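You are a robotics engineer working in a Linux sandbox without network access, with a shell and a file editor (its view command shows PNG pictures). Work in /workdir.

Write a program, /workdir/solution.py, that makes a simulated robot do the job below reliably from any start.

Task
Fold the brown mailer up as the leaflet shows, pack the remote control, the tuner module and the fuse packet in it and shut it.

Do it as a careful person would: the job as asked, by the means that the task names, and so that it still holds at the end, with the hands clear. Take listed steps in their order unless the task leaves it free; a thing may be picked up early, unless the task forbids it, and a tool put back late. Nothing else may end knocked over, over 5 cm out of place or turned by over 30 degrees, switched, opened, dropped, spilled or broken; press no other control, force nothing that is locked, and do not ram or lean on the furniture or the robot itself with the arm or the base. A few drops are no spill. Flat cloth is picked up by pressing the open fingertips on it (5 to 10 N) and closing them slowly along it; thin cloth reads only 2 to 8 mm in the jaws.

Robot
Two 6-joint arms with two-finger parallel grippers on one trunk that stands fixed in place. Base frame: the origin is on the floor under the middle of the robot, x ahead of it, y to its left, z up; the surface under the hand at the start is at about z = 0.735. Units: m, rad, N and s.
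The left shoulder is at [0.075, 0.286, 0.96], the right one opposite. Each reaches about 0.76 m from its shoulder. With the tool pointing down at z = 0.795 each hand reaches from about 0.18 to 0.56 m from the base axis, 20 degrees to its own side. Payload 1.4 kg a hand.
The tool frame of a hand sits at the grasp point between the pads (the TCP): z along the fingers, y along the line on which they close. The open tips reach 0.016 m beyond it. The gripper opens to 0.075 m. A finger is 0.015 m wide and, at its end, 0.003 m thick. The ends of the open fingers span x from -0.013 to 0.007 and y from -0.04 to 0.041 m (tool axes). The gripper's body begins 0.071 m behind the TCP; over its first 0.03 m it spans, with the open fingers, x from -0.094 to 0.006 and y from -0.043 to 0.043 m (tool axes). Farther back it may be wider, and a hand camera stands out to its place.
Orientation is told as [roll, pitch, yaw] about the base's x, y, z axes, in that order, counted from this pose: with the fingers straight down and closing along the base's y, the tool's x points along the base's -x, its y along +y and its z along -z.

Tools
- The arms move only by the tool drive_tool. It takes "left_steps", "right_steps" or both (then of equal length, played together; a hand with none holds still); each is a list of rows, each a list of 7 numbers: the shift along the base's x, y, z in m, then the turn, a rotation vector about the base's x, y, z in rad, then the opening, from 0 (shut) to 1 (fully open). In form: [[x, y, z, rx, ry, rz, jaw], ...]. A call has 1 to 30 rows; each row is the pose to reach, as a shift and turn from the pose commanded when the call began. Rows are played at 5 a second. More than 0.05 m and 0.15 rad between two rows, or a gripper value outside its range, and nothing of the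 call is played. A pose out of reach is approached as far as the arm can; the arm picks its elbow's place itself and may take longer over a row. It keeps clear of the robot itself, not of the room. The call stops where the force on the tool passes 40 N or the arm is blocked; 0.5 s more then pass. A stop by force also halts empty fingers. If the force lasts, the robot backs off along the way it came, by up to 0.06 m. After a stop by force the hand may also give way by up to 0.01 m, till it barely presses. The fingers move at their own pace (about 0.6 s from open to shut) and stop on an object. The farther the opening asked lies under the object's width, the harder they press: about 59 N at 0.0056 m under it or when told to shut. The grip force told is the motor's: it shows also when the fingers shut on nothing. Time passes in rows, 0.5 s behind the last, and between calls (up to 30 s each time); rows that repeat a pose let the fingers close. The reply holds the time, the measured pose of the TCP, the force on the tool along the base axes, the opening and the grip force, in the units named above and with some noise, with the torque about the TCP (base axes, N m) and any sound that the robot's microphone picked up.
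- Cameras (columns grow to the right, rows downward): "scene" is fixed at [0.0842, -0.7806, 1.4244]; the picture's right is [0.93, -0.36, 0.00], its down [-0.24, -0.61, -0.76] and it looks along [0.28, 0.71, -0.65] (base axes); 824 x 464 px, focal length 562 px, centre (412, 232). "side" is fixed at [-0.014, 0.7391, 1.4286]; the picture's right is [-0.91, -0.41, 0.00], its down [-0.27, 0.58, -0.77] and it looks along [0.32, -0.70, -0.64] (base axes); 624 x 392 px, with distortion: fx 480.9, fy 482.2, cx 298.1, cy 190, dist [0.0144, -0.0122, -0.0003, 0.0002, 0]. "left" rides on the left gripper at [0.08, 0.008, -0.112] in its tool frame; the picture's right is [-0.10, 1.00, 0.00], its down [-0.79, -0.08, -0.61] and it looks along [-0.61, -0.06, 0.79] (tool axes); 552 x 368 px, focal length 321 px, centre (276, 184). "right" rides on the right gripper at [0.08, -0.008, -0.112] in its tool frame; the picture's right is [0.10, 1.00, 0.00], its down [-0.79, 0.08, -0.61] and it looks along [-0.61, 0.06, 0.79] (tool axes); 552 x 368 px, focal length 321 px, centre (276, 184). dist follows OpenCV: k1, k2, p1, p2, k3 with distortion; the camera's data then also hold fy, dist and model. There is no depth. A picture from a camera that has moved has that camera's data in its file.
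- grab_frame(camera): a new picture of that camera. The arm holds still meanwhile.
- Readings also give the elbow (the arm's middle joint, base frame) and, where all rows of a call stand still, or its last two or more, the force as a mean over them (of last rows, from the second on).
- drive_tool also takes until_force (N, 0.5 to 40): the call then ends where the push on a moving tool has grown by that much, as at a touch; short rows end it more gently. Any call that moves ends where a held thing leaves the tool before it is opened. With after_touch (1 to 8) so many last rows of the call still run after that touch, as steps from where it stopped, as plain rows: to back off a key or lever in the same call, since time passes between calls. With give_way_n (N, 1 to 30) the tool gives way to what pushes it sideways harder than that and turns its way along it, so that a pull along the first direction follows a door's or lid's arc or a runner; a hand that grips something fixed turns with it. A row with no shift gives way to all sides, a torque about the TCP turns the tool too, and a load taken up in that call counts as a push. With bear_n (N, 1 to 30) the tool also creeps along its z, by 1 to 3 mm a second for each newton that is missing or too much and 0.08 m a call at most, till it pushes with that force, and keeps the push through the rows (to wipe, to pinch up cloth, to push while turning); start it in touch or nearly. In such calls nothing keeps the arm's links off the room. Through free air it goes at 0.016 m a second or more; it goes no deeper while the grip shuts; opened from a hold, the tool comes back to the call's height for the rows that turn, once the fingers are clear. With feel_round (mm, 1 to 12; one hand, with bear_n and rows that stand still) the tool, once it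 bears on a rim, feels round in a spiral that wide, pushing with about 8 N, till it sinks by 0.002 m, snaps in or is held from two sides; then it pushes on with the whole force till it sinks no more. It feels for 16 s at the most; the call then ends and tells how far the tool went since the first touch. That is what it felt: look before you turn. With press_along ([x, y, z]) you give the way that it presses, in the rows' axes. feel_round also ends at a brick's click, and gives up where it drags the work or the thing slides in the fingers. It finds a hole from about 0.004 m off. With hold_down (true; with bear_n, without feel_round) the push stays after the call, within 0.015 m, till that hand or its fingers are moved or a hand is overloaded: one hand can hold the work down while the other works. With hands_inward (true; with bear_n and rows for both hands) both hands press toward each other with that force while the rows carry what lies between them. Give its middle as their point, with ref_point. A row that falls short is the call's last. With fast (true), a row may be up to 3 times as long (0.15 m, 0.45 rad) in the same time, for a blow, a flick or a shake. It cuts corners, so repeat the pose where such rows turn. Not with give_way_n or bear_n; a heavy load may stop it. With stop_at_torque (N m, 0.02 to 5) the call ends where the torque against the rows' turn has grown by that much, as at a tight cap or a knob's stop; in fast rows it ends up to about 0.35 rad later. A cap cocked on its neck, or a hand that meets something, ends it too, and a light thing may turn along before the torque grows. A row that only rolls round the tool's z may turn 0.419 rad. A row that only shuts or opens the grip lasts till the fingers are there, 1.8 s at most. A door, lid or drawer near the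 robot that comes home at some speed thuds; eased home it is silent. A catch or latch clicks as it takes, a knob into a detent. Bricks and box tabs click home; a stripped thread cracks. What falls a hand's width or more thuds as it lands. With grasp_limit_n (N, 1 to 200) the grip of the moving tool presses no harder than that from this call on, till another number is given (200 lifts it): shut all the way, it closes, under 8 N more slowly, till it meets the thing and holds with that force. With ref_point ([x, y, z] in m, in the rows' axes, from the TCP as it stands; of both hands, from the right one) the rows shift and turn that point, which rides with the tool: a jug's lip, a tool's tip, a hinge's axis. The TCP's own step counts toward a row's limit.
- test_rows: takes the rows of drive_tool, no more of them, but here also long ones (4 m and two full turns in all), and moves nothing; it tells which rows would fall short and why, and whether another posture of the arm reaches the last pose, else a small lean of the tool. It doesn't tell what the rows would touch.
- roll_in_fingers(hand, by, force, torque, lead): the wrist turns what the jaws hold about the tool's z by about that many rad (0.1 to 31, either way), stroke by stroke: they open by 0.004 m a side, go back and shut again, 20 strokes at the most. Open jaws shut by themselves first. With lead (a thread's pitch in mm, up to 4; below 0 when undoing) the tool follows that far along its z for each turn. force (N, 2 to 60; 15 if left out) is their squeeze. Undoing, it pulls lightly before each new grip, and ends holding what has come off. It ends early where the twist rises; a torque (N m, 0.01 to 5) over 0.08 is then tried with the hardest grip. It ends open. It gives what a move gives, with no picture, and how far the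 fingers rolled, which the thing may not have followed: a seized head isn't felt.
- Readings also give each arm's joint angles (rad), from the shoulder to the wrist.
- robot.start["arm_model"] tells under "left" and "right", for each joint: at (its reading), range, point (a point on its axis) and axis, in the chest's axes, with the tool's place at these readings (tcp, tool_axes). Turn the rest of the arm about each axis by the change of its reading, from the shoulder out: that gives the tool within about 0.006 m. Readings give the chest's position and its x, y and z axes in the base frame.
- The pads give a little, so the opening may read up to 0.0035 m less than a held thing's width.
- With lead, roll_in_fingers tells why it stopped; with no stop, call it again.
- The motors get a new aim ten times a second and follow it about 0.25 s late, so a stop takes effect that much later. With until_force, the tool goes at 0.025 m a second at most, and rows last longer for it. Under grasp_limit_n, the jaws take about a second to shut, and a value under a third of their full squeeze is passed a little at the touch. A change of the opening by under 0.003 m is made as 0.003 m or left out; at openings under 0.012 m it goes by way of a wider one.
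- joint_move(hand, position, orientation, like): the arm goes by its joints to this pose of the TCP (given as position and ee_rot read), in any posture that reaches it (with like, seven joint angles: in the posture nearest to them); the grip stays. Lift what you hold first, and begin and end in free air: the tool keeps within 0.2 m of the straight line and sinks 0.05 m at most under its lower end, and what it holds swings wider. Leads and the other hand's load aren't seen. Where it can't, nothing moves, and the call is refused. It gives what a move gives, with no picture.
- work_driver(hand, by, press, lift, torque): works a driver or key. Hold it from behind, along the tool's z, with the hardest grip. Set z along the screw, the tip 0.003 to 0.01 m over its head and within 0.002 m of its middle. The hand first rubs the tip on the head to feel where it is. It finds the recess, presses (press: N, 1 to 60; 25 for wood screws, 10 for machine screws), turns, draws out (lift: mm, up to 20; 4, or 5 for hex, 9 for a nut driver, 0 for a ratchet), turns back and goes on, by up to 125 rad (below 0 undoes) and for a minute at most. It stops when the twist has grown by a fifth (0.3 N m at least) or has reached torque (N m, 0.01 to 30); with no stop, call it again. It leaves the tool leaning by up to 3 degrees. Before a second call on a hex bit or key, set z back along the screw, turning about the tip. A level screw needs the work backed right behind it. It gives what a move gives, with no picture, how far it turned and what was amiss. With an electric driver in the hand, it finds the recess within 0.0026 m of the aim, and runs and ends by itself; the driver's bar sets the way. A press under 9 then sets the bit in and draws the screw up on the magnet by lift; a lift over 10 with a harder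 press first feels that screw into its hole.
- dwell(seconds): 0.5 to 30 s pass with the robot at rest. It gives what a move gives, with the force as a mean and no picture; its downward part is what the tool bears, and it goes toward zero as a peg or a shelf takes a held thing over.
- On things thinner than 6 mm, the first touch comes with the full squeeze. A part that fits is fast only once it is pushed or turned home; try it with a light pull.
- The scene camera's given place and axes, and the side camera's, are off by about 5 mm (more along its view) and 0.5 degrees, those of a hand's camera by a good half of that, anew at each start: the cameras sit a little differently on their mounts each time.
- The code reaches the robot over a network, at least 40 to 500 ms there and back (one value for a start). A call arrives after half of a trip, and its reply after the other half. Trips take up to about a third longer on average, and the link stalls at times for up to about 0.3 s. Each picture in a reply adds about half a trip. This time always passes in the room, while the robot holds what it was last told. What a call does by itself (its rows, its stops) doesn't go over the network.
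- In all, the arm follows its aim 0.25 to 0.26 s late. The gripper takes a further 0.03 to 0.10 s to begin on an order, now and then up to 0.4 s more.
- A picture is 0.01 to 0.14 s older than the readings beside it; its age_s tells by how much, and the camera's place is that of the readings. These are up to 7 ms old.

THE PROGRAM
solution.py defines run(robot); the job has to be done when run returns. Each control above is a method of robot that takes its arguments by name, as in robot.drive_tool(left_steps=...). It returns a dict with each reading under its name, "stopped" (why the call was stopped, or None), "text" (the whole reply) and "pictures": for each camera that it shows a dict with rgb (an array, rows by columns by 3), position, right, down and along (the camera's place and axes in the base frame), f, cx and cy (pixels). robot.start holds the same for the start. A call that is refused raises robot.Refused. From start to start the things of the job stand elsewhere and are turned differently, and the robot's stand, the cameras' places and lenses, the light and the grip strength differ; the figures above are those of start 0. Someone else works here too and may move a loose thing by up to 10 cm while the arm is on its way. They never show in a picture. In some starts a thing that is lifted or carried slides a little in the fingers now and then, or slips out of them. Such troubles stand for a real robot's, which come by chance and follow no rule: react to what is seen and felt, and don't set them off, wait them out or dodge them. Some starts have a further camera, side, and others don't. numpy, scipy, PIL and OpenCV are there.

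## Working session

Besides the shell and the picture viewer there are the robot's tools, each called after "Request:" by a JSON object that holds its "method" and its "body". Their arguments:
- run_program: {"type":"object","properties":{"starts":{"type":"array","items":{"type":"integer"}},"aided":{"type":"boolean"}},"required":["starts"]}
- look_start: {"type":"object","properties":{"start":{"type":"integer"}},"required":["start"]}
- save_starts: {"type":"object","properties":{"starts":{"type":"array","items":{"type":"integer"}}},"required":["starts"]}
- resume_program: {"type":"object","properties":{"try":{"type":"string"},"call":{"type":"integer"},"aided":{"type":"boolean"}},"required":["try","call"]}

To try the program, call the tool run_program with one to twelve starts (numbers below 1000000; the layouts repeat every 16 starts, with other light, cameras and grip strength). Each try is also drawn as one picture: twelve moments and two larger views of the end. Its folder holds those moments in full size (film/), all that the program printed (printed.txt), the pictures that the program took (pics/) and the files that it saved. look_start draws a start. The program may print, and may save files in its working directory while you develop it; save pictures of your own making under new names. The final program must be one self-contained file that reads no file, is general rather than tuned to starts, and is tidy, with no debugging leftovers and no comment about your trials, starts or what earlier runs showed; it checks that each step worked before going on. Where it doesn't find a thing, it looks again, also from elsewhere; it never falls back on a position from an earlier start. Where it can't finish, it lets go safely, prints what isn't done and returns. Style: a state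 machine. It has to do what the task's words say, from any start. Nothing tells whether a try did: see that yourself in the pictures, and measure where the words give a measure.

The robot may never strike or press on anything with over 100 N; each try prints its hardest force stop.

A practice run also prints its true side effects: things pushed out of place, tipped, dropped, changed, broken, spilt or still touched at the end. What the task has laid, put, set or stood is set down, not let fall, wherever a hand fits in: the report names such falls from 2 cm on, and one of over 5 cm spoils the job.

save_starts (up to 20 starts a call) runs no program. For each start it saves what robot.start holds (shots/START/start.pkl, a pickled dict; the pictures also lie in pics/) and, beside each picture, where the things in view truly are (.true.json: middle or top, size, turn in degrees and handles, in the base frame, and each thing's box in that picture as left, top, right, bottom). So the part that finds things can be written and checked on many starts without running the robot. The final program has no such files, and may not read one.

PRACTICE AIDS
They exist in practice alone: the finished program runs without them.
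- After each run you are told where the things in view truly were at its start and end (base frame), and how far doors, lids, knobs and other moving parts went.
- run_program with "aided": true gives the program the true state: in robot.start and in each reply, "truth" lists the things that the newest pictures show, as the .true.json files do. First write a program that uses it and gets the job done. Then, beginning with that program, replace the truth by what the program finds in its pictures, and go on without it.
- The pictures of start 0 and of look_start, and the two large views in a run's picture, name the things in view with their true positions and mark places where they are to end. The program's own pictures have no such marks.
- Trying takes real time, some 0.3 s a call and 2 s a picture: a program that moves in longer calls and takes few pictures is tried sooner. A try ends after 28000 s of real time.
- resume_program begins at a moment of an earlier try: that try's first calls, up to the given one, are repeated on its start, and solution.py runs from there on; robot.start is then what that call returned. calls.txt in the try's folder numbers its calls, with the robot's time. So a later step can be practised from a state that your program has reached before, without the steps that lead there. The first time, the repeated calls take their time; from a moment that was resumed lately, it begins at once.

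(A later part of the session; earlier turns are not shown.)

Request:
{"method": "run_program", "body": {"starts": [72,75,76,79,80,81,82,83,85,89,90,106], "aided": true}}

```text
start 72: the program ran to its end; ended at 704 s after 296 calls; force stops 0; side effects: none; picture: runs/039_start72/film.png
truly, at the start (base frame, m): brown mailer middle [0.36, 0.005, 0.747], turned -90.0 degrees; remote control middle [0.419, 0.387, 0.754], turned -159.0 degrees; brown mailer inside top [0.364, 0.005, 0.749], turned -90.0 degrees; tuner module middle [0.575, -0.282, 0.754], turned 179.0 degrees; fuse packet middle [0.358, -0.346, 0.754], turned -142.0 degrees; brown mailer right front ear middle [0.271, -0.116, 0.747], turned to -0.0 degrees (shut 90.0, open 0.0); brown mailer right outer wall middle [0.361, -0.129, 0.747], turned to 0.0 degrees (shut 90.0, open 0.0); brown mailer right wall top middle [0.362, -0.168, 0.747], turned to -0.0 degrees (shut 90.0, open 0.0); brown mailer right inner wall middle [0.362, -0.206, 0.747], turned to -0.0 degrees (shut 90.0, open 0.0); brown mailer front wall middle [0.269, 0.004, 0.747], turned to 0.0 degrees (shut 90.0, open 0.0); brown mailer right back ear middle [0.452, -0.115, 0.747], turned to 0.0 degrees (shut 90.0, open 0.0); brown mailer left front ear middle [0.269, 0.124, 0.747], turned to -0.0 degrees (shut 90.0, open 0.0); brown mailer left outer wall middle [0.359, 0.139, 0.747], turned to 0.0 degrees (shut 90.0, open 0.0); black work board middle [0.44, 0.005, 0.74], turned -90.0 degrees; brown mailer back wall middle [0.453, 0.005, 0.747], turned to -0.0 degrees (shut 90.0, open 0.0); brown mailer left wall top middle [0.359, 0.178, 0.747], turned to -0.0 degrees (shut 90.0, open 0.0)
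truly, at the end (base frame, m): brown mailer middle [0.402, -0.01, 0.747], turned -89.0 degrees; remote control middle [0.408, -0.007, 0.757], turned -179.0 degrees; brown mailer inside top [0.406, -0.01, 0.749], turned -89.0 degrees; tuner module middle [0.403, -0.012, 0.773], turned 1.0 degrees; fuse packet middle [0.406, -0.015, 0.789], turned 1.0 degrees; brown mailer left wall top middle [0.399, 0.085, 0.819], turned to 89.7 degrees (shut 90.0, open 0.0); brown mailer right wall top middle [0.404, -0.105, 0.819], turned to 88.1 degrees (shut 90.0, open 0.0); brown mailer left front ear middle [0.368, 0.084, 0.782], turned to 89.5 degrees (shut 90.0, open 0.0); brown mailer right front ear middle [0.372, -0.106, 0.782], turned to 89.5 degrees (shut 90.0, open 0.0); brown mailer left outer wall middle [0.399, 0.088, 0.783], turned to 89.6 degrees (shut 90.0, open 0.0); brown mailer right outer wall middle [0.404, -0.109, 0.783], turned to 89.6 degrees (shut 90.0, open 0.0); brown mailer left lid wing middle [0.401, 0.076, 0.79], turned to 91.6 degrees (shut 90.0, open 0.0); brown mailer left inner wall middle [0.4, 0.081, 0.784], turned to 89.7 degrees (shut 90.0, open 0.0); brown mailer right inner wall middle [0.404, -0.101, 0.784], turned to 91.3 degrees (shut 90.0, open 0.0); brown mailer right lid wing middle [0.406, -0.096, 0.79], turned to 92.6 degrees (shut 90.0, open 0.0); brown mailer left back ear middle [0.43, 0.086, 0.781], turned to 89.5 degrees (shut 90.0, open 0.0)
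truly, parts that move: brown mailer right front ear turns from 90 (shut) to 0 (open) degrees: -0 at the start, -2.3 to 172 on the way, 89.5 at the end; brown mailer right outer wall turns from 90 (shut) to 0 (open) degrees: 0 at the start, -0.1 to 90.4 on the way, 89.6 at the end; brown mailer right wall top turns from 90 (shut) to 0 (open) degrees: -0 at the start, -0 to 90.1 on the way, 88.1 at the end; brown mailer right inner wall turns from 90 (shut) to 0 (open) degrees: -0 at the start, -0 to 123.5 on the way, 91.3 at the end; brown mailer front wall turns from 90 (shut) to 0 (open) degrees: 0 at the start, 0 to 135.8 on the way, 89.3 at the end; brown mailer right back ear turns from 90 (shut) to 0 (open) degrees: 0 at the start, 0 to 172 on the way, 89.5 at the end; brown mailer left front ear turns from 90 (shut) to 0 (open) degrees: -0 at the start, -2.3 to 172 on the way, 89.5 at the end; brown mailer left outer wall turns from 90 (shut) to 0 (open) degrees: 0 at the start, 0 to 90.4 on the way, 89.6 at the end

start 75: the program ran to its end; ended at 608 s after 294 calls; force stops 0; side effects: none; picture: runs/039_start75/film.png
truly, at the start (base frame, m): brown mailer middle [0.361, -0.005, 0.747], turned -89.0 degrees; remote control middle [0.348, 0.371, 0.754], turned 121.0 degrees; brown mailer inside top [0.365, -0.004, 0.749], turned -89.0 degrees; tuner module middle [0.524, -0.369, 0.754], turned 142.0 degrees; fuse packet middle [0.392, -0.407, 0.754], turned 145.0 degrees; brown mailer right inner wall middle [0.363, -0.216, 0.747], turned to -0.0 degrees (shut 90.0, open 0.0); brown mailer left front ear middle [0.269, 0.115, 0.747], turned to -0.0 degrees (shut 90.0, open 0.0); brown mailer right wall top middle [0.362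, -0.177, 0.747], turned to -0.0 degrees (shut 90.0, open 0.0); brown mailer front wall middle [0.269, -0.005, 0.747], turned to 0.0 degrees (shut 90.0, open 0.0); brown mailer right outer wall middle [0.362, -0.138, 0.747], turned to 0.0 degrees (shut 90.0, open 0.0); brown mailer left outer wall middle [0.359, 0.129, 0.747], turned to 0.0 degrees (shut 90.0, open 0.0); brown mailer right front ear middle [0.271, -0.125, 0.747], turned to -0.0 degrees (shut 90.0, open 0.0); brown mailer left wall top middle [0.359, 0.168, 0.747], turned to -0.0 degrees (shut 90.0, open 0.0); brown mailer left inner wall middle [0.359, 0.207, 0.747], turned to -0.0 degrees (shut 90.0, open 0.0); brown mailer right back ear middle [0.452, -0.124, 0.747], turned to 0.0 degrees (shut 90.0, open 0.0); brown mailer left back ear middle [0.45, 0.116, 0.747], turned to 0.0 degrees (shut 90.0, open 0.0)
truly, at the end (base frame, m): brown mailer middle [0.397, -0.003, 0.747], turned -88.0 degrees; remote control middle [0.405, -0.001, 0.757], turned 1.0 degrees; brown mailer inside top [0.401, -0.003, 0.749], turned -88.0 degrees; tuner module middle [0.406, -0.009, 0.773], turned -179.0 degrees; fuse packet middle [0.41, -0.003, 0.789], turned -179.0 degrees; brown mailer left wall top middle [0.394, 0.092, 0.819], turned to 88.3 degrees (shut 90.0, open 0.0); brown mailer right wall top middle [0.4, -0.098, 0.819], turned to 89.9 degrees (shut 90.0, open 0.0); brown mailer left front ear middle [0.363, 0.091, 0.782], turned to 89.5 degrees (shut 90.0, open 0.0); brown mailer right front ear middle [0.369, -0.099, 0.782], turned to 89.5 degrees (shut 90.0, open 0.0); brown mailer left outer wall middle [0.394, 0.096, 0.783], turned to 89.6 degrees (shut 90.0, open 0.0); brown mailer right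 outer wall middle [0.4, -0.101, 0.783], turned to 89.6 degrees (shut 90.0, open 0.0); brown mailer left lid wing middle [0.396, 0.084, 0.79], turned to 91.3 degrees (shut 90.0, open 0.0); brown mailer left inner wall middle [0.394, 0.089, 0.784], turned to 91.1 degrees (shut 90.0, open 0.0); brown mailer right lid wing middle [0.402, -0.089, 0.79], turned to 90.7 degrees (shut 90.0, open 0.0); brown mailer right inner wall middle [0.4, -0.094, 0.784], turned to 89.5 degrees (shut 90.0, open 0.0); brown mailer left back ear middle [0.425, 0.093, 0.781], turned to 89.5 degrees (shut 90.0, open 0.0)
truly, parts that move: brown mailer right inner wall turns from 90 (shut) to 0 (open) degrees: -0 at the start, -0 to 106.6 on the way, 89.5 at the end; brown mailer left front ear turns from 90 (shut) to 0 (open) degrees: -0 at the start, -1.3 to 172 on the way, 89.5 at the end; brown mailer right wall top turns from 90 (shut) to 0 (open) degrees: -0 at the start, -0 to 91.3 on the way, 89.9 at the end; brown mailer front wall turns from 90 (shut) to 0 (open) degrees: 0 at the start, 0 to 135.1 on the way, 89.3 at the end; brown mailer right outer wall turns from 90 (shut) to 0 (open) degrees: 0 at the start, 0 to 90.3 on the way, 89.6 at the end; brown mailer left outer wall turns from 90 (shut) to 0 (open) degrees: 0 at the start, -0.3 to 90.4 on the way, 89.6 at the end; brown mailer right front ear turns from 90 (shut) to 0 (open) degrees: -0 at the start, -1.3 to 172 on the way, 89.5 at the end; brown mailer left wall top turns from 90 (shut) to 0 (open) degrees: -0 at the start, -0 to 90.1 on the way, 88.3 at the end

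start 76: the program ran to its end; ended at 535 s after 288 calls; force stops 0; side effects: none; picture: runs/039_start76/film.png
truly, at the start (base frame, m): brown mailer middle [0.367, -0.02, 0.747], turned -90.0 degrees; remote control middle [0.41, 0.402, 0.754], turned 123.0 degrees; brown mailer inside top [0.371, -0.02, 0.749], turned -90.0 degrees; tuner module middle [0.517, -0.24, 0.754], turned 100.0 degrees; fuse packet middle [0.377, -0.439, 0.754], turned -29.0 degrees; brown mailer left front ear middle [0.276, 0.1, 0.747], turned to -0.0 degrees (shut 90.0, open 0.0); brown mailer front wall middle [0.275, -0.02, 0.747], turned to 0.0 degrees (shut 90.0, open 0.0); brown mailer left outer wall middle [0.367, 0.114, 0.747], turned to 0.0 degrees (shut 90.0, open 0.0); brown mailer left wall top middle [0.367, 0.153, 0.747], turned to -0.0 degrees (shut 90.0, open 0.0); brown mailer left inner wall middle [0.367, 0.191, 0.747], turned to -0.0 degrees (shut 90.0, open 0.0); brown mailer right front ear middle [0.276, -0.14, 0.747], turned to -0.0 degrees (shut 90.0, open 0.0); brown mailer right outer wall middle [0.367, -0.154, 0.747], turned to 0.0 degrees (shut 90.0, open 0.0); brown mailer right wall top middle [0.367, -0.193, 0.747], turned to -0.0 degrees (shut 90.0, open 0.0); brown mailer left back ear middle [0.458, 0.1, 0.747], turned to 0.0 degrees (shut 90.0, open 0.0); brown mailer right inner wall middle [0.367, -0.231, 0.747], turned to -0.0 degrees (shut 90.0, open 0.0); black work board middle [0.447, -0.02, 0.74], turned -90.0 degrees
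truly, at the end (base frame, m): brown mailer middle [0.392, -0.01, 0.747], turned -89.0 degrees; remote control middle [0.401, -0.01, 0.757], turned 0.0 degrees; brown mailer inside top [0.396, -0.01, 0.749], turned -89.0 degrees; tuner module middle [0.396, -0.015, 0.773], turned -177.0 degrees; fuse packet middle [0.399, -0.009, 0.789], turned 2.0 degrees; brown mailer right wall top middle [0.393, -0.105, 0.819], turned to 89.2 degrees (shut 90.0, open 0.0); brown mailer left wall top middle [0.39, 0.085, 0.819], turned to 88.5 degrees (shut 90.0, open 0.0); brown mailer right front ear middle [0.361, -0.105, 0.782], turned to 89.5 degrees (shut 90.0, open 0.0); brown mailer left front ear middle [0.359, 0.085, 0.782], turned to 89.5 degrees (shut 90.0, open 0.0); brown mailer right outer wall middle [0.393, -0.108, 0.783], turned to 89.6 degrees (shut 90.0, open 0.0); brown mailer left outer wall middle [0.39, 0.089, 0.783], turned to 89.6 degrees (shut 90.0, open 0.0); brown mailer right lid wing middle [0.394, -0.097, 0.79], turned to 89.9 degrees (shut 90.0, open 0.0); brown mailer right inner wall middle [0.393, -0.101, 0.784], turned to 90.3 degrees (shut 90.0, open 0.0); brown mailer left lid wing middle [0.392, 0.077, 0.79], turned to 90.3 degrees (shut 90.0, open 0.0); brown mailer left inner wall middle [0.39, 0.081, 0.784], turned to 90.9 degrees (shut 90.0, open 0.0); brown mailer right back ear middle [0.423, -0.105, 0.781], turned to 89.5 degrees (shut 90.0, open 0.0)
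truly, parts that move: brown mailer left front ear turns from 90 (shut) to 0 (open) degrees: -0 at the start, -1.4 to 172 on the way, 89.5 at the end; brown mailer front wall turns from 90 (shut) to 0 (open) degrees: 0 at the start, 0 to 135.2 on the way, 89.3 at the end; brown mailer left outer wall turns from 90 (shut) to 0 (open) degrees: 0 at the start, -0.1 to 90.3 on the way, 89.6 at the end; brown mailer left wall top turns from 90 (shut) to 0 (open) degrees: -0 at the start, -0 to 90.6 on the way, 88.5 at the end; brown mailer left inner wall turns from 90 (shut) to 0 (open) degrees: -0 at the start, -0 to 123.2 on the way, 90.9 at the end; brown mailer right front ear turns from 90 (shut) to 0 (open) degrees: -0 at the start, -1.4 to 172 on the way, 89.5 at the end; brown mailer right outer wall turns from 90 (shut) to 0 (open) degrees: 0 at the start, 0 to 90.4 on the way, 89.6 at the end; brown mailer right wall top turns from 90 (shut) to 0 (open) degrees: -0 at the start, -0 to 91.3 on the way, 89.2 at the end

start 79: the program ran to its end; ended at 661 s after 327 calls; force stops 0; side effects: none; picture: runs/039_start79/film.png
truly, at the start (base frame, m): brown mailer middle [0.412, 0.04, 0.747], turned -89.0 degrees; remote control middle [0.466, 0.417, 0.754], turned 109.0 degrees; brown mailer inside top [0.416, 0.04, 0.749], turned -89.0 degrees; tuner module middle [0.615, -0.301, 0.754], turned -157.0 degrees; fuse packet middle [0.444, -0.306, 0.754], turned -99.0 degrees; brown mailer left front ear middle [0.32, 0.159, 0.747], turned to -0.0 degrees (shut 90.0, open 0.0); brown mailer front wall middle [0.32, 0.039, 0.747], turned to 0.0 degrees (shut 90.0, open 0.0); brown mailer left outer wall middle [0.41, 0.174, 0.747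], turned to 0.0 degrees (shut 90.0, open 0.0); brown mailer right front ear middle [0.322, -0.081, 0.747], turned to -0.0 degrees (shut 90.0, open 0.0); brown mailer left wall top middle [0.41, 0.213, 0.747], turned to -0.0 degrees (shut 90.0, open 0.0); brown mailer right outer wall middle [0.413, -0.094, 0.747], turned to 0.0 degrees (shut 90.0, open 0.0); brown mailer right wall top middle [0.413, -0.133, 0.747], turned to -0.0 degrees (shut 90.0, open 0.0); brown mailer right inner wall middle [0.414, -0.171, 0.747], turned to -0.0 degrees (shut 90.0, open 0.0); brown mailer left inner wall middle [0.409, 0.251, 0.747], turned to -0.0 degrees (shut 90.0, open 0.0); brown mailer left back ear middle [0.501, 0.161, 0.747], turned to 0.0 degrees (shut 90.0, open 0.0); black work board middle [0.492, 0.041, 0.74], turned -89.0 degrees
truly, at the end (base frame, m): brown mailer middle [0.396, 0.009, 0.747], turned -91.0 degrees; remote control middle [0.404, 0.012, 0.757], turned -2.0 degrees; brown mailer inside top [0.4, 0.009, 0.749], turned -91.0 degrees; tuner module middle [0.403, 0.002, 0.773], turned 180.0 degrees; fuse packet middle [0.405, 0.009, 0.789], turned 0.0 degrees; brown mailer left wall top middle [0.398, 0.104, 0.819], turned to 89.8 degrees (shut 90.0, open 0.0); brown mailer right wall top middle [0.394, -0.087, 0.819], turned to 88.2 degrees (shut 90.0, open 0.0); brown mailer left front ear middle [0.366, 0.104, 0.782], turned to 89.5 degrees (shut 90.0, open 0.0); brown mailer right front ear middle [0.362, -0.086, 0.782], turned to 89.5 degrees (shut 90.0, open 0.0); brown mailer left outer wall middle [0.398, 0.107, 0.783], turned to 89.6 degrees (shut 90.0, open 0.0); brown mailer right outer wall middle [0.394, -0.09, 0.783], turned to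 89.6 degrees (shut 90.0, open 0.0); brown mailer left lid wing middle [0.399, 0.095, 0.79], turned to 91.3 degrees (shut 90.0, open 0.0); brown mailer left inner wall middle [0.397, 0.1, 0.784], turned to 89.6 degrees (shut 90.0, open 0.0); brown mailer right lid wing middle [0.396, -0.078, 0.79], turned to 90.8 degrees (shut 90.0, open 0.0); brown mailer right inner wall middle [0.394, -0.083, 0.784], turned to 91.2 degrees (shut 90.0, open 0.0); brown mailer left back ear middle [0.428, 0.103, 0.781], turned to 89.5 degrees (shut 90.0, open 0.0)
truly, parts that move: brown mailer left front ear turns from 90 (shut) to 0 (open) degrees: -0 at the start, -1.2 to 170.9 on the way, 89.5 at the end; brown mailer front wall turns from 90 (shut) to 0 (open) degrees: 0 at the start, 0 to 134.8 on the way, 89.3 at the end; brown mailer left outer wall turns from 90 (shut) to 0 (open) degrees: 0 at the start, 0 to 90.4 on the way, 89.6 at the end; brown mailer right front ear turns from 90 (shut) to 0 (open) degrees: -0 at the start, -1.2 to 172 on the way, 89.5 at the end; brown mailer left wall top turns from 90 (shut) to 0 (open) degrees: -0 at the start, -0 to 91.9 on the way, 89.8 at the end; brown mailer right outer wall turns from 90 (shut) to 0 (open) degrees: 0 at the start, -0.2 to 90.4 on the way, 89.6 at the end; brown mailer right wall top turns from 90 (shut) to 0 (open) degrees: -0 at the start, -0.1 to 90.5 on the way, 88.2 at the end; brown mailer right inner wall turns from 90 (shut) to 0 (open) degrees: -0 at the start, -0 to 123.7 on the way, 91.2 at the end

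start 80: the program ran to its end; ended at 569 s after 295 calls; force stops 0; side effects: none; picture: runs/039_start80/film.png
truly, at the start (base frame, m): brown mailer middle [0.317, -0.02, 0.747], turned -90.0 degrees; remote control middle [0.418, 0.393, 0.754], turned 67.0 degrees; brown mailer inside top [0.321, -0.02, 0.749], turned -90.0 degrees; tuner module middle [0.506, -0.393, 0.754], turned 96.0 degrees; fuse packet middle [0.272, -0.408, 0.754], turned -114.0 degrees; brown mailer right inner wall middle [0.317, -0.231, 0.747], turned to -0.0 degrees (shut 90.0, open 0.0); brown mailer right wall top middle [0.317, -0.193, 0.747], turned to -0.0 degrees (shut 90.0, open 0.0); brown mailer front wall middle [0.225, -0.02, 0.747], turned to 0.0 degrees (shut 90.0, open 0.0); brown mailer left front ear middle [0.226, 0.1, 0.747], turned to -0.0 degrees (shut 90.0, open 0.0); brown mailer right outer wall middle [0.317, -0.154, 0.747], turned to 0.0 degrees (shut 90.0, open 0.0); brown mailer left outer wall middle [0.317, 0.114, 0.747], turned to 0.0 degrees (shut 90.0, open 0.0); brown mailer left wall top middle [0.317, 0.153, 0.747], turned to -0.0 degrees (shut 90.0, open 0.0); brown mailer right front ear middle [0.226, -0.14, 0.747], turned to -0.0 degrees (shut 90.0, open 0.0); brown mailer right back ear middle [0.408, -0.14, 0.747], turned to 0.0 degrees (shut 90.0, open 0.0); black work board middle [0.397, -0.02, 0.74], turned -90.0 degrees; brown mailer back wall middle [0.409, -0.02, 0.747], turned to -0.0 degrees (shut 90.0, open 0.0)
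truly, at the end (base frame, m): brown mailer middle [0.404, -0.015, 0.747], turned -89.0 degrees; remote control middle [0.415, -0.013, 0.757], turned 1.0 degrees; brown mailer inside top [0.408, -0.015, 0.749], turned -89.0 degrees; tuner module middle [0.41, -0.021, 0.773], turned -178.0 degrees; fuse packet middle [0.416, -0.018, 0.789], turned 3.0 degrees; brown mailer right wall top middle [0.405, -0.111, 0.819], turned to 89.5 degrees (shut 90.0, open 0.0); brown mailer left wall top middle [0.402, 0.08, 0.819], turned to 88.7 degrees (shut 90.0, open 0.0); brown mailer right front ear middle [0.373, -0.111, 0.782], turned to 89.5 degrees (shut 90.0, open 0.0); brown mailer right outer wall middle [0.405, -0.114, 0.783], turned to 89.6 degrees (shut 90.0, open 0.0); brown mailer left front ear middle [0.371, 0.079, 0.782], turned to 89.5 degrees (shut 90.0, open 0.0); brown mailer right lid wing middle [0.407, -0.101, 0.79], turned to 92.7 degrees (shut 90.0, open 0.0); brown mailer right inner wall middle [0.405, -0.107, 0.784], turned to 90.0 degrees (shut 90.0, open 0.0); brown mailer left outer wall middle [0.402, 0.083, 0.783], turned to 89.6 degrees (shut 90.0, open 0.0); brown mailer left lid wing middle [0.404, 0.072, 0.79], turned to 89.2 degrees (shut 90.0, open 0.0); brown mailer left inner wall middle [0.402, 0.076, 0.784], turned to 90.7 degrees (shut 90.0, open 0.0); brown mailer right back ear middle [0.436, -0.11, 0.781], turned to 89.5 degrees (shut 90.0, open 0.0)
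truly, parts that move: brown mailer right inner wall turns from 90 (shut) to 0 (open) degrees: -0 at the start, -0 to 123.6 on the way, 90 at the end; brown mailer right wall top turns from 90 (shut) to 0 (open) degrees: -0 at the start, -0 to 91.5 on the way, 89.5 at the end; brown mailer front wall turns from 90 (shut) to 0 (open) degrees: 0 at the start, 0 to 135.2 on the way, 89.3 at the end; brown mailer left front ear turns from 90 (shut) to 0 (open) degrees: -0 at the start, -1.2 to 172 on the way, 89.5 at the end; brown mailer right outer wall turns from 90 (shut) to 0 (open) degrees: 0 at the start, 0 to 90.4 on the way, 89.6 at the end; brown mailer left outer wall turns from 90 (shut) to 0 (open) degrees: 0 at the start, 0 to 90.4 on the way, 89.6 at the end; brown mailer left wall top turns from 90 (shut) to 0 (open) degrees: -0 at the start, -0 to 90.6 on the way, 88.7 at the end; brown mailer right front ear turns from 90 (shut) to 0 (open) degrees: -0 at the start, -1.2 to 172 on the way, 89.5 at the end

start 81: the program ran to its end; ended at 626 s after 312 calls; force stops 0; side effects: none; picture: runs/039_start81/film.png
truly, at the start (base frame, m): brown mailer middle [0.409, -0.105, 0.747], turned -90.0 degrees; remote control middle [0.395, 0.272, 0.754], turned 8.0 degrees; brown mailer inside top [0.413, -0.105, 0.749], turned -90.0 degrees; tuner module middle [0.574, -0.333, 0.754], turned -23.0 degrees; fuse packet middle [0.409, -0.456, 0.754], turned 109.0 degrees; brown mailer left front ear middle [0.319, 0.016, 0.747], turned to -0.0 degrees (shut 90.0, open 0.0); brown mailer right front ear middle [0.318, -0.224, 0.747], turned to -0.0 degrees (shut 90.0, open 0.0); brown mailer right outer wall middle [0.408,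 -0.239, 0.747], turned to 0.0 degrees (shut 90.0, open 0.0); brown mailer right wall top middle [0.408, -0.278, 0.747], turned to -0.0 degrees (shut 90.0, open 0.0); brown mailer right inner wall middle [0.408, -0.316, 0.747], turned to -0.0 degrees (shut 90.0, open 0.0); brown mailer front wall middle [0.317, -0.104, 0.747], turned to 0.0 degrees (shut 90.0, open 0.0); brown mailer left outer wall middle [0.409, 0.029, 0.747], turned to 0.0 degrees (shut 90.0, open 0.0); brown mailer left wall top middle [0.409, 0.068, 0.747], turned to -0.0 degrees (shut 90.0, open 0.0); brown mailer left inner wall middle [0.41, 0.106, 0.747], turned to -0.0 degrees (shut 90.0, open 0.0); brown mailer right back ear middle [0.499, -0.225, 0.747], turned to 0.0 degrees (shut 90.0, open 0.0); brown mailer left back ear middle [0.5, 0.015, 0.747], turned to 0.0 degrees (shut 90.0, open 0.0)
truly, at the end (base frame, m): brown mailer middle [0.403, -0.021, 0.747], turned -91.0 degrees; remote control middle [0.412, -0.02, 0.757], turned -2.0 degrees; brown mailer inside top [0.407, -0.021, 0.749], turned -91.0 degrees; tuner module middle [0.408, -0.03, 0.773], turned 179.0 degrees; fuse packet middle [0.412, -0.023, 0.789], turned 179.0 degrees; brown mailer right wall top middle [0.402, -0.117, 0.819], turned to 88.9 degrees (shut 90.0, open 0.0); brown mailer left wall top middle [0.404, 0.074, 0.819], turned to 89.3 degrees (shut 90.0, open 0.0); brown mailer right outer wall middle [0.402, -0.12, 0.783], turned to 89.6 degrees (shut 90.0, open 0.0); brown mailer left front ear middle [0.373, 0.074, 0.782], turned to 89.5 degrees (shut 90.0, open 0.0); brown mailer right lid wing middle [0.404, -0.109, 0.79], turned to 89.3 degrees (shut 90.0, open 0.0); brown mailer left outer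 wall middle [0.404, 0.077, 0.783], turned to 89.6 degrees (shut 90.0, open 0.0); brown mailer right inner wall middle [0.402, -0.113, 0.784], turned to 90.5 degrees (shut 90.0, open 0.0); brown mailer left lid wing middle [0.406, 0.065, 0.79], turned to 90.5 degrees (shut 90.0, open 0.0); brown mailer left inner wall middle [0.404, 0.07, 0.784], turned to 90.1 degrees (shut 90.0, open 0.0); brown mailer right back ear middle [0.433, -0.117, 0.781], turned to 89.5 degrees (shut 90.0, open 0.0); brown mailer left back ear middle [0.435, 0.073, 0.781], turned to 89.5 degrees (shut 90.0, open 0.0)
truly, parts that move: brown mailer left front ear turns from 90 (shut) to 0 (open) degrees: -0 at the start, -2.5 to 167.9 on the way, 89.5 at the end; brown mailer right front ear turns from 90 (shut) to 0 (open) degrees: -0 at the start, -2.5 to 172 on the way, 89.5 at the end; brown mailer right outer wall turns from 90 (shut) to 0 (open) degrees: 0 at the start, 0 to 90.4 on the way, 89.6 at the end; brown mailer right wall top turns from 90 (shut) to 0 (open) degrees: -0 at the start, -0.1 to 91 on the way, 88.9 at the end; brown mailer right inner wall turns from 90 (shut) to 0 (open) degrees: -0 at the start, -0 to 124.3 on the way, 90.5 at the end; brown mailer front wall turns from 90 (shut) to 0 (open) degrees: 0 at the start, 0 to 135.9 on the way, 89.3 at the end; brown mailer left outer wall turns from 90 (shut) to 0 (open) degrees: 0 at the start, 0 to 90.4 on the way, 89.6 at the end; brown mailer left wall top turns from 90 (shut) to 0 (open) degrees: -0 at the start, -0 to 91.3 on the way, 89.3 at the end

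start 82: the program ran to its end; ended at 639 s after 308 calls; force stops 0; side effects: none; picture: runs/039_start82/film.png
truly, at the start (base frame, m): brown mailer middle [0.41, -0.087, 0.747], turned -89.0 degrees; remote control middle [0.469, 0.34, 0.754], turned -163.0 degrees; brown mailer inside top [0.414, -0.087, 0.749], turned -89.0 degrees; tuner module middle [0.599, -0.318, 0.754], turned 122.0 degrees; fuse packet middle [0.389, -0.507, 0.754], turned 56.0 degrees; brown mailer right front ear middle [0.321, -0.208, 0.747], turned to -0.0 degrees (shut 90.0, open 0.0); brown mailer left front ear middle [0.318, 0.032, 0.747], turned to -0.0 degrees (shut 90.0, open 0.0); brown mailer right outer wall middle [0.412, -0.221, 0.747], turned to 0.0 degrees (shut 90.0, open 0.0); brown mailer right wall top middle [0.412, -0.26, 0.747], turned to -0.0 degrees (shut 90.0, open 0.0); brown mailer front wall middle [0.318, -0.088, 0.747], turned to 0.0 degrees (shut 90.0, open 0.0); brown mailer right inner wall middle [0.413, -0.298, 0.747], turned to -0.0 degrees (shut 90.0, open 0.0); brown mailer left outer wall middle [0.409, 0.047, 0.747], turned to 0.0 degrees (shut 90.0, open 0.0); brown mailer right back ear middle [0.502, -0.206, 0.747], turned to 0.0 degrees (shut 90.0, open 0.0); brown mailer left wall top middle [0.408, 0.086, 0.747], turned to -0.0 degrees (shut 90.0, open 0.0); brown mailer left inner wall middle [0.408, 0.124, 0.747], turned to -0.0 degrees (shut 90.0, open 0.0); black work board middle [0.49, -0.086, 0.74], turned -89.0 degrees
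truly, at the end (base frame, m): brown mailer middle [0.397, -0.02, 0.747], turned -90.0 degrees; remote control middle [0.404, -0.016, 0.757], turned 180.0 degrees; brown mailer inside top [0.401, -0.02, 0.749], turned -90.0 degrees; tuner module middle [0.401, -0.031, 0.773], turned -179.0 degrees; fuse packet middle [0.404, -0.023, 0.789], turned 180.0 degrees; brown mailer right wall top middle [0.397, -0.115, 0.819], turned to 89.8 degrees (shut 90.0, open 0.0); brown mailer left wall top middle [0.397, 0.075, 0.819], turned to 87.5 degrees (shut 90.0, open 0.0); brown mailer right front ear middle [0.365, -0.115, 0.782], turned to 89.5 degrees (shut 90.0, open 0.0); brown mailer right outer wall middle [0.397, -0.118, 0.783], turned to 89.6 degrees (shut 90.0, open 0.0); brown mailer left front ear middle [0.365, 0.075, 0.782], turned to 89.5 degrees (shut 90.0, open 0.0); brown mailer right lid wing middle [0.399, -0.107, 0.79], turned to 90.6 degrees (shut 90.0, open 0.0); brown mailer left outer wall middle [0.397, 0.079, 0.783], turned to 89.6 degrees (shut 90.0, open 0.0); brown mailer right inner wall middle [0.397, -0.111, 0.784], turned to 89.6 degrees (shut 90.0, open 0.0); brown mailer left lid wing middle [0.398, 0.067, 0.79], turned to 91.0 degrees (shut 90.0, open 0.0); brown mailer left inner wall middle [0.397, 0.072, 0.784], turned to 91.9 degrees (shut 90.0, open 0.0); brown mailer right back ear middle [0.428, -0.115, 0.781], turned to 89.5 degrees (shut 90.0, open 0.0)
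truly, parts that move: brown mailer right front ear turns from 90 (shut) to 0 (open) degrees: -0 at the start, -1.3 to 172 on the way, 89.5 at the end; brown mailer left front ear turns from 90 (shut) to 0 (open) degrees: -0 at the start, -1.3 to 172 on the way, 89.5 at the end; brown mailer right outer wall turns from 90 (shut) to 0 (open) degrees: 0 at the start, 0 to 90.4 on the way, 89.6 at the end; brown mailer right wall top turns from 90 (shut) to 0 (open) degrees: -0 at the start, -0.1 to 92.2 on the way, 89.8 at the end; brown mailer front wall turns from 90 (shut) to 0 (open) degrees: 0 at the start, 0 to 135.1 on the way, 89.3 at the end; brown mailer right inner wall turns from 90 (shut) to 0 (open) degrees: -0 at the start, -0 to 124.2 on the way, 89.6 at the end; brown mailer left outer wall turns from 90 (shut) to 0 (open) degrees: 0 at the start, -0.1 to 90.4 on the way, 89.6 at the end; brown mailer right back ear turns from 90 (shut) to 0 (open) degrees: 0 at the start, 0 to 172 on the way, 89.5 at the end

start 83: the program ran to its end; ended at 637 s after 335 calls; force stops 0; side effects: none; picture: runs/039_start83/film.png
truly, at the start (base frame, m): brown mailer middle [0.362, 0.1, 0.747], turned -90.0 degrees; remote control middle [0.403, 0.491, 0.754], turned 94.0 degrees; brown mailer inside top [0.366, 0.1, 0.749], turned -90.0 degrees; tuner module middle [0.561, -0.256, 0.754], turned 95.0 degrees; fuse packet middle [0.282, -0.236, 0.754], turned 47.0 degrees; brown mailer right front ear middle [0.271, -0.02, 0.747], turned to -0.0 degrees (shut 90.0, open 0.0); brown mailer right outer wall middle [0.362, -0.034, 0.747], turned to 0.0 degrees (shut 90.0, open 0.0); brown mailer right wall top middle [0.362, -0.073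, 0.747], turned to -0.0 degrees (shut 90.0, open 0.0); brown mailer right inner wall middle [0.362, -0.111, 0.747], turned to -0.0 degrees (shut 90.0, open 0.0); brown mailer front wall middle [0.27, 0.1, 0.747], turned to 0.0 degrees (shut 90.0, open 0.0); brown mailer left front ear middle [0.271, 0.22, 0.747], turned to -0.0 degrees (shut 90.0, open 0.0); brown mailer left outer wall middle [0.362, 0.234, 0.747], turned to 0.0 degrees (shut 90.0, open 0.0); brown mailer right back ear middle [0.453, -0.02, 0.747], turned to 0.0 degrees (shut 90.0, open 0.0); brown mailer left wall top middle [0.362, 0.273, 0.747], turned to -0.0 degrees (shut 90.0, open 0.0); brown mailer left inner wall middle [0.362, 0.311, 0.747], turned to -0.0 degrees (shut 90.0, open 0.0); brown mailer left back ear middle [0.453, 0.22, 0.747], turned to 0.0 degrees (shut 90.0, open 0.0)
truly, at the end (base frame, m): brown mailer middle [0.402, 0.018, 0.747], turned -92.0 degrees; remote control middle [0.408, 0.018, 0.757], turned -4.0 degrees; brown mailer inside top [0.406, 0.018, 0.749], turned -92.0 degrees; tuner module middle [0.406, 0.012, 0.773], turned 177.0 degrees; fuse packet middle [0.407, 0.012, 0.789], turned 177.0 degrees; brown mailer left wall top middle [0.406, 0.113, 0.818], turned to 90.4 degrees (shut 90.0, open 0.0); brown mailer right wall top middle [0.398, -0.077, 0.819], turned to 88.4 degrees (shut 90.0, open 0.0); brown mailer left front ear middle [0.375, 0.114, 0.782], turned to 89.5 degrees (shut 90.0, open 0.0); brown mailer left outer wall middle [0.406, 0.116, 0.783], turned to 89.6 degrees (shut 90.0, open 0.0); brown mailer right front ear middle [0.366, -0.076, 0.782], turned to 89.5 degrees (shut 90.0, open 0.0); brown mailer left lid wing middle [0.408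, 0.105, 0.79], turned to 89.2 degrees (shut 90.0, open 0.0); brown mailer right outer wall middle [0.398, -0.081, 0.783], turned to 89.6 degrees (shut 90.0, open 0.0); brown mailer left inner wall middle [0.406, 0.109, 0.784], turned to 89.1 degrees (shut 90.0, open 0.0); brown mailer right lid wing middle [0.4, -0.069, 0.79], turned to 91.2 degrees (shut 90.0, open 0.0); brown mailer right inner wall middle [0.398, -0.073, 0.784], turned to 91.0 degrees (shut 90.0, open 0.0); brown mailer left back ear middle [0.437, 0.112, 0.781], turned to 89.5 degrees (shut 90.0, open 0.0)
truly, parts that move: brown mailer right front ear turns from 90 (shut) to 0 (open) degrees: -0 at the start, -2.1 to 172 on the way, 89.5 at the end; brown mailer right outer wall turns from 90 (shut) to 0 (open) degrees: 0 at the start, 0 to 90.4 on the way, 89.6 at the end; brown mailer right wall top turns from 90 (shut) to 0 (open) degrees: -0 at the start, -0 to 90.5 on the way, 88.4 at the end; brown mailer right inner wall turns from 90 (shut) to 0 (open) degrees: -0 at the start, -0 to 125 on the way, 91 at the end; brown mailer front wall turns from 90 (shut) to 0 (open) degrees: 0 at the start, 0 to 135.8 on the way, 89.3 at the end; brown mailer left front ear turns from 90 (shut) to 0 (open) degrees: -0 at the start, -2.1 to 172 on the way, 89.5 at the end; brown mailer left outer wall turns from 90 (shut) to 0 (open) degrees: 0 at the start, 0 to 90.3 on the way, 89.6 at the end; brown mailer right back ear turns from 90 (shut) to 0 (open) degrees: 0 at the start, 0 to 172 on the way, 89.5 at the end

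start 85: the program ran to its end; ended at 552 s after 288 calls; force stops 0; side effects: none; picture: runs/039_start85/film.png
truly, at the start (base frame, m): brown mailer middle [0.417, -0.02, 0.747], turned -90.0 degrees; remote control middle [0.424, 0.367, 0.754], turned -68.0 degrees; brown mailer inside top [0.421, -0.02, 0.749], turned -90.0 degrees; tuner module middle [0.599, -0.338, 0.754], turned 10.0 degrees; fuse packet middle [0.553, -0.439, 0.754], turned 62.0 degrees; brown mailer left front ear middle [0.326, 0.1, 0.747], turned to -0.0 degrees (shut 90.0, open 0.0); brown mailer left outer wall middle [0.417, 0.114, 0.747], turned to 0.0 degrees (shut 90.0, open 0.0); brown mailer left wall top middle [0.417, 0.153, 0.747], turned to -0.0 degrees (shut 90.0, open 0.0); brown mailer right front ear middle [0.326, -0.14, 0.747], turned to -0.0 degrees (shut 90.0, open 0.0); brown mailer right inner wall middle [0.417, -0.231, 0.747], turned to -0.0 degrees (shut 90.0, open 0.0); brown mailer right wall top middle [0.417, -0.193, 0.747], turned to -0.0 degrees (shut 90.0, open 0.0); brown mailer left inner wall middle [0.417, 0.191, 0.747], turned to -0.0 degrees (shut 90.0, open 0.0); brown mailer front wall middle [0.325, -0.02, 0.747], turned to 0.0 degrees (shut 90.0, open 0.0); brown mailer right outer wall middle [0.417, -0.154, 0.747], turned to 0.0 degrees (shut 90.0, open 0.0); brown mailer left back ear middle [0.508, 0.1, 0.747], turned to 0.0 degrees (shut 90.0, open 0.0); brown mailer right back ear middle [0.508, -0.14, 0.747], turned to 0.0 degrees (shut 90.0, open 0.0)
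truly, at the end (base frame, m): brown mailer middle [0.389, -0.01, 0.747], turned -89.0 degrees; remote control middle [0.398, -0.011, 0.757], turned -180.0 degrees; brown mailer inside top [0.393, -0.009, 0.749], turned -89.0 degrees; fuse packet middle [0.396, -0.014, 0.789], turned -179.0 degrees; brown mailer right wall top middle [0.39, -0.105, 0.819], turned to 89.6 degrees (shut 90.0, open 0.0); brown mailer left wall top middle [0.388, 0.086, 0.819], turned to 87.9 degrees (shut 90.0, open 0.0); brown mailer right front ear middle [0.359, -0.105, 0.782], turned to 89.5 degrees (shut 90.0, open 0.0); brown mailer right outer wall middle [0.391, -0.108, 0.783], turned to 89.6 degrees (shut 90.0, open 0.0); brown mailer left front ear middle [0.356, 0.085, 0.782], turned to 89.5 degrees (shut 90.0, open 0.0); brown mailer left outer wall middle [0.388, 0.089, 0.783], turned to 89.6 degrees (shut 90.0, open 0.0); brown mailer right lid wing middle [0.392, -0.096, 0.79], turned to 90.3 degrees (shut 90.0, open 0.0); brown mailer right inner wall middle [0.39, -0.101, 0.784], turned to 89.8 degrees (shut 90.0, open 0.0); brown mailer left lid wing middle [0.389, 0.077, 0.79], turned to 90.7 degrees (shut 90.0, open 0.0); brown mailer left inner wall middle [0.388, 0.082, 0.784], turned to 91.5 degrees (shut 90.0, open 0.0); brown mailer left back ear middle [0.418, 0.086, 0.781], turned to 89.5 degrees (shut 90.0, open 0.0); brown mailer lid middle [0.389, -0.01, 0.816], turned to 91.3 degrees (shut 90.0, open 0.0)
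truly, parts that move: brown mailer left front ear turns from 90 (shut) to 0 (open) degrees: -0 at the start, -1.2 to 172 on the way, 89.5 at the end; brown mailer left outer wall turns from 90 (shut) to 0 (open) degrees: 0 at the start, 0 to 90.4 on the way, 89.6 at the end; brown mailer left wall top turns from 90 (shut) to 0 (open) degrees: -0 at the start, -0 to 90 on the way, 87.9 at the end; brown mailer right front ear turns from 90 (shut) to 0 (open) degrees: -0 at the start, -1.2 to 172 on the way, 89.5 at the end; brown mailer right inner wall turns from 90 (shut) to 0 (open) degrees: -0 at the start, -0 to 123.4 on the way, 89.8 at the end; brown mailer right wall top turns from 90 (shut) to 0 (open) degrees: -0 at the start, -0 to 91.8 on the way, 89.6 at the end; brown mailer left inner wall turns from 90 (shut) to 0 (open) degrees: -0 at the start, -0 to 123.8 on the way, 91.5 at the end; brown mailer front wall turns from 90 (shut) to 0 (open) degrees: 0 at the start, 0 to 134.9 on the way, 89.3 at the end

start 89: the program ran to its end; ended at 611 s after 307 calls; force stops 0; side effects: none; picture: runs/039_start89/film.png
truly, at the start (base frame, m): brown mailer middle [0.417, -0.02, 0.747], turned -90.0 degrees; remote control middle [0.446, 0.368, 0.754], turned -163.0 degrees; brown mailer inside top [0.421, -0.02, 0.749], turned -90.0 degrees; tuner module middle [0.62, -0.247, 0.754], turned -112.0 degrees; fuse packet middle [0.543, -0.434, 0.754], turned 12.0 degrees; brown mailer left front ear middle [0.326, 0.1, 0.747], turned to -0.0 degrees (shut 90.0, open 0.0); brown mailer right front ear middle [0.326, -0.14, 0.747], turned to -0.0 degrees (shut 90.0, open 0.0); brown mailer right inner wall middle [0.417, -0.231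, 0.747], turned to -0.0 degrees (shut 90.0, open 0.0); brown mailer right wall top middle [0.417, -0.193, 0.747], turned to -0.0 degrees (shut 90.0, open 0.0); brown mailer front wall middle [0.325, -0.02, 0.747], turned to 0.0 degrees (shut 90.0, open 0.0); brown mailer right outer wall middle [0.417, -0.154, 0.747], turned to 0.0 degrees (shut 90.0, open 0.0); brown mailer left outer wall middle [0.417, 0.114, 0.747], turned to 0.0 degrees (shut 90.0, open 0.0); brown mailer left wall top middle [0.417, 0.153, 0.747], turned to -0.0 degrees (shut 90.0, open 0.0); brown mailer right back ear middle [0.508, -0.14, 0.747], turned to 0.0 degrees (shut 90.0, open 0.0); brown mailer left inner wall middle [0.417, 0.191, 0.747], turned to -0.0 degrees (shut 90.0, open 0.0); brown mailer left back ear middle [0.508, 0.1, 0.747], turned to 0.0 degrees (shut 90.0, open 0.0)
truly, at the end (base frame, m): brown mailer middle [0.391, -0.011, 0.747], turned -88.0 degrees; remote control middle [0.396, -0.007, 0.757], turned -179.0 degrees; brown mailer inside top [0.395, -0.011, 0.749], turned -88.0 degrees; tuner module middle [0.401, -0.009, 0.773], turned 0.0 degrees; brown mailer right wall top middle [0.393, -0.106, 0.819], turned to 89.8 degrees (shut 90.0, open 0.0); brown mailer left wall top middle [0.388, 0.084, 0.819], turned to 88.5 degrees (shut 90.0, open 0.0); brown mailer right front ear middle [0.362, -0.107, 0.782], turned to 89.5 degrees (shut 90.0, open 0.0); brown mailer right outer wall middle [0.394, -0.109, 0.783], turned to 89.6 degrees (shut 90.0, open 0.0); brown mailer left front ear middle [0.357, 0.083, 0.782], turned to 89.5 degrees (shut 90.0, open 0.0); brown mailer right lid wing middle [0.395, -0.098, 0.79], turned to 90.6 degrees (shut 90.0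, open 0.0); brown mailer right inner wall middle [0.393, -0.102, 0.784], turned to 89.6 degrees (shut 90.0, open 0.0); brown mailer left outer wall middle [0.388, 0.088, 0.783], turned to 89.6 degrees (shut 90.0, open 0.0); brown mailer left lid wing middle [0.39, 0.076, 0.79], turned to 89.5 degrees (shut 90.0, open 0.0); brown mailer left inner wall middle [0.388, 0.08, 0.784], turned to 90.9 degrees (shut 90.0, open 0.0); brown mailer right back ear middle [0.424, -0.105, 0.781], turned to 89.5 degrees (shut 90.0, open 0.0); brown mailer left back ear middle [0.419, 0.085, 0.781], turned to 89.5 degrees (shut 90.0, open 0.0)
truly, parts that move: brown mailer left front ear turns from 90 (shut) to 0 (open) degrees: -0 at the start, -1.6 to 172 on the way, 89.5 at the end; brown mailer right front ear turns from 90 (shut) to 0 (open) degrees: -0 at the start, -1.6 to 172 on the way, 89.5 at the end; brown mailer right inner wall turns from 90 (shut) to 0 (open) degrees: -0 at the start, -0 to 123.6 on the way, 89.6 at the end; brown mailer right wall top turns from 90 (shut) to 0 (open) degrees: -0 at the start, -0 to 91.6 on the way, 89.8 at the end; brown mailer front wall turns from 90 (shut) to 0 (open) degrees: 0 at the start, 0 to 135.3 on the way, 89.3 at the end; brown mailer right outer wall turns from 90 (shut) to 0 (open) degrees: 0 at the start, 0 to 90.4 on the way, 89.6 at the end; brown mailer left outer wall turns from 90 (shut) to 0 (open) degrees: 0 at the start, 0 to 90.3 on the way, 89.6 at the end; brown mailer left wall top turns from 90 (shut) to 0 (open) degrees: -0 at the start, -0.1 to 90.1 on the way, 88.5 at the end

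start 90: the program ran to its end; ended at 694 s after 293 calls; force stops 0; side effects: none; picture: runs/039_start90/film.png
truly, at the start (base frame, m): brown mailer middle [0.461, -0.034, 0.747], turned -90.0 degrees; remote control middle [0.477, 0.343, 0.754], turned 27.0 degrees; brown mailer inside top [0.465, -0.034, 0.749], turned -90.0 degrees; tuner module middle [0.625, -0.382, 0.754], turned 97.0 degrees; fuse packet middle [0.419, -0.42, 0.754], turned -88.0 degrees; brown mailer right inner wall middle [0.461, -0.245, 0.747], turned to -0.0 degrees (shut 90.0, open 0.0); brown mailer right front ear middle [0.37, -0.154, 0.747], turned to -0.0 degrees (shut 90.0, open 0.0); brown mailer left front ear middle [0.37, 0.086, 0.747], turned to -0.0 degrees (shut 90.0, open 0.0); brown mailer right wall top middle [0.461, -0.207, 0.747], turned to -0.0 degrees (shut 90.0, open 0.0); brown mailer right outer wall middle [0.461, -0.168, 0.747], turned to 0.0 degrees (shut 90.0, open 0.0); brown mailer front wall middle [0.369, -0.034, 0.747], turned to 0.0 degrees (shut 90.0, open 0.0); brown mailer left outer wall middle [0.461, 0.1, 0.747], turned to 0.0 degrees (shut 90.0, open 0.0); brown mailer left wall top middle [0.461, 0.139, 0.747], turned to -0.0 degrees (shut 90.0, open 0.0); brown mailer right back ear middle [0.551, -0.154, 0.747], turned to 0.0 degrees (shut 90.0, open 0.0); brown mailer left inner wall middle [0.461, 0.177, 0.747], turned to -0.0 degrees (shut 90.0, open 0.0); brown mailer left back ear middle [0.551, 0.086, 0.747], turned to 0.0 degrees (shut 90.0, open 0.0)
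truly, at the end (base frame, m): brown mailer middle [0.402, -0.014, 0.747], turned -89.0 degrees; remote control middle [0.41, -0.011, 0.757], turned 0.0 degrees; brown mailer inside top [0.406, -0.014, 0.749], turned -89.0 degrees; tuner module middle [0.407, -0.025, 0.773], turned -180.0 degrees; fuse packet middle [0.41, -0.017, 0.789], turned -1.0 degrees; brown mailer right wall top middle [0.403, -0.11, 0.819], turned to 89.2 degrees (shut 90.0, open 0.0); brown mailer left wall top middle [0.401, 0.081, 0.819], turned to 88.7 degrees (shut 90.0, open 0.0); brown mailer right front ear middle [0.372, -0.11, 0.782], turned to 89.5 degrees (shut 90.0, open 0.0); brown mailer left front ear middle [0.37, 0.08, 0.782], turned to 89.5 degrees (shut 90.0, open 0.0); brown mailer right outer wall middle [0.403, -0.113, 0.783], turned to 89.6 degrees (shut 90.0, open 0.0); brown mailer left outer wall middle [0.401, 0.084, 0.783], turned to 89.6 degrees (shut 90.0, open 0.0); brown mailer right lid wing middle [0.405, -0.101, 0.79], turned to 90.7 degrees (shut 90.0, open 0.0); brown mailer right inner wall middle [0.403, -0.106, 0.784], turned to 90.2 degrees (shut 90.0, open 0.0); brown mailer left inner wall middle [0.401, 0.077, 0.784], turned to 90.7 degrees (shut 90.0, open 0.0); brown mailer left lid wing middle [0.403, 0.071, 0.79], turned to 92.4 degrees (shut 90.0, open 0.0); brown mailer right back ear middle [0.434, -0.109, 0.781], turned to 89.5 degrees (shut 90.0, open 0.0)
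truly, parts that move: brown mailer right inner wall turns from 90 (shut) to 0 (open) degrees: -0 at the start, -0 to 124.1 on the way, 90.2 at the end; brown mailer right front ear turns from 90 (shut) to 0 (open) degrees: -0 at the start, -1.2 to 172 on the way, 89.5 at the end; brown mailer left front ear turns from 90 (shut) to 0 (open) degrees: -0 at the start, -1.2 to 172 on the way, 89.5 at the end; brown mailer right wall top turns from 90 (shut) to 0 (open) degrees: -0 at the start, -0.1 to 91 on the way, 89.2 at the end; brown mailer right outer wall turns from 90 (shut) to 0 (open) degrees: 0 at the start, -0.1 to 90.4 on the way, 89.6 at the end; brown mailer front wall turns from 90 (shut) to 0 (open) degrees: 0 at the start, 0 to 134.8 on the way, 89.3 at the end; brown mailer left outer wall turns from 90 (shut) to 0 (open) degrees: 0 at the start, 0 to 90.4 on the way, 89.6 at the end; brown mailer left wall top turns from 90 (shut) to 0 (open) degrees: -0 at the start, -0 to 90.9 on the way, 88.7 at the end

start 106: the program ran to its end; ended at 661 s after 293 calls; force stops 0; side effects: none; picture: runs/039_start106/film.png
truly, at the start (base frame, m): brown mailer middle [0.461, -0.034, 0.747], turned -90.0 degrees; remote control middle [0.477, 0.343, 0.754], turned 27.0 degrees; brown mailer inside top [0.465, -0.034, 0.749], turned -90.0 degrees; tuner module middle [0.625, -0.382, 0.754], turned 97.0 degrees; fuse packet middle [0.419, -0.42, 0.754], turned -88.0 degrees; brown mailer left front ear middle [0.37, 0.086, 0.747], turned to -0.0 degrees (shut 90.0, open 0.0); brown mailer front wall middle [0.369, -0.034, 0.747], turned to 0.0 degrees (shut 90.0, open 0.0); brown mailer right front ear middle [0.37, -0.154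, 0.747], turned to -0.0 degrees (shut 90.0, open 0.0); brown mailer left outer wall middle [0.461, 0.1, 0.747], turned to 0.0 degrees (shut 90.0, open 0.0); brown mailer right outer wall middle [0.461, -0.168, 0.747], turned to 0.0 degrees (shut 90.0, open 0.0); brown mailer right wall top middle [0.461, -0.207, 0.747], turned to -0.0 degrees (shut 90.0, open 0.0); brown mailer left wall top middle [0.461, 0.139, 0.747], turned to -0.0 degrees (shut 90.0, open 0.0); brown mailer right inner wall middle [0.461, -0.245, 0.747], turned to -0.0 degrees (shut 90.0, open 0.0); brown mailer left inner wall middle [0.461, 0.177, 0.747], turned to -0.0 degrees (shut 90.0, open 0.0); brown mailer right back ear middle [0.551, -0.154, 0.747], turned to 0.0 degrees (shut 90.0, open 0.0); brown mailer left back ear middle [0.551, 0.086, 0.747], turned to 0.0 degrees (shut 90.0, open 0.0)
truly, at the end (base frame, m): brown mailer middle [0.406, 0.003, 0.747], turned -90.0 degrees; remote control middle [0.414, 0.005, 0.757], turned -1.0 degrees; brown mailer inside top [0.41, 0.003, 0.749], turned -90.0 degrees; tuner module middle [0.411, -0.005, 0.773], turned -180.0 degrees; fuse packet middle [0.415, 0.0, 0.789], turned -1.0 degrees; brown mailer right wall top middle [0.406, -0.092, 0.819], turned to 89.8 degrees (shut 90.0, open 0.0); brown mailer left wall top middle [0.407, 0.099, 0.819], turned to 88.4 degrees (shut 90.0, open 0.0); brown mailer right front ear middle [0.375, -0.092, 0.782], turned to 89.5 degrees (shut 90.0, open 0.0); brown mailer right outer wall middle [0.406, -0.095, 0.783], turned to 89.6 degrees (shut 90.0, open 0.0); brown mailer left front ear middle [0.375, 0.099, 0.782], turned to 89.5 degrees (shut 90.0, open 0.0); brown mailer left outer wall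 middle [0.407, 0.102, 0.783], turned to 89.6 degrees (shut 90.0, open 0.0); brown mailer right lid wing middle [0.408, -0.083, 0.79], turned to 91.1 degrees (shut 90.0, open 0.0); brown mailer right inner wall middle [0.406, -0.088, 0.784], turned to 89.7 degrees (shut 90.0, open 0.0); brown mailer left lid wing middle [0.408, 0.09, 0.79], turned to 90.3 degrees (shut 90.0, open 0.0); brown mailer left inner wall middle [0.407, 0.095, 0.784], turned to 91.0 degrees (shut 90.0, open 0.0); brown mailer right back ear middle [0.437, -0.092, 0.781], turned to 89.5 degrees (shut 90.0, open 0.0)
truly, parts that move: brown mailer left front ear turns from 90 (shut) to 0 (open) degrees: -0 at the start, -1.3 to 171.6 on the way, 89.5 at the end; brown mailer front wall turns from 90 (shut) to 0 (open) degrees: 0 at the start, 0 to 135.1 on the way, 89.3 at the end; brown mailer right front ear turns from 90 (shut) to 0 (open) degrees: -0 at the start, -1.3 to 167.4 on the way, 89.5 at the end; brown mailer left outer wall turns from 90 (shut) to 0 (open) degrees: 0 at the start, -0.1 to 90.4 on the way, 89.6 at the end; brown mailer right outer wall turns from 90 (shut) to 0 (open) degrees: 0 at the start, 0 to 90.4 on the way, 89.6 at the end; brown mailer right wall top turns from 90 (shut) to 0 (open) degrees: -0 at the start, -0.1 to 91.4 on the way, 89.8 at the end; brown mailer left wall top turns from 90 (shut) to 0 (open) degrees: -0 at the start, -0 to 90.3 on the way, 88.4 at the end; brown mailer right inner wall turns from 90 (shut) to 0 (open) degrees: -0 at the start, -0 to 123.6 on the way, 89.7 at the end
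```

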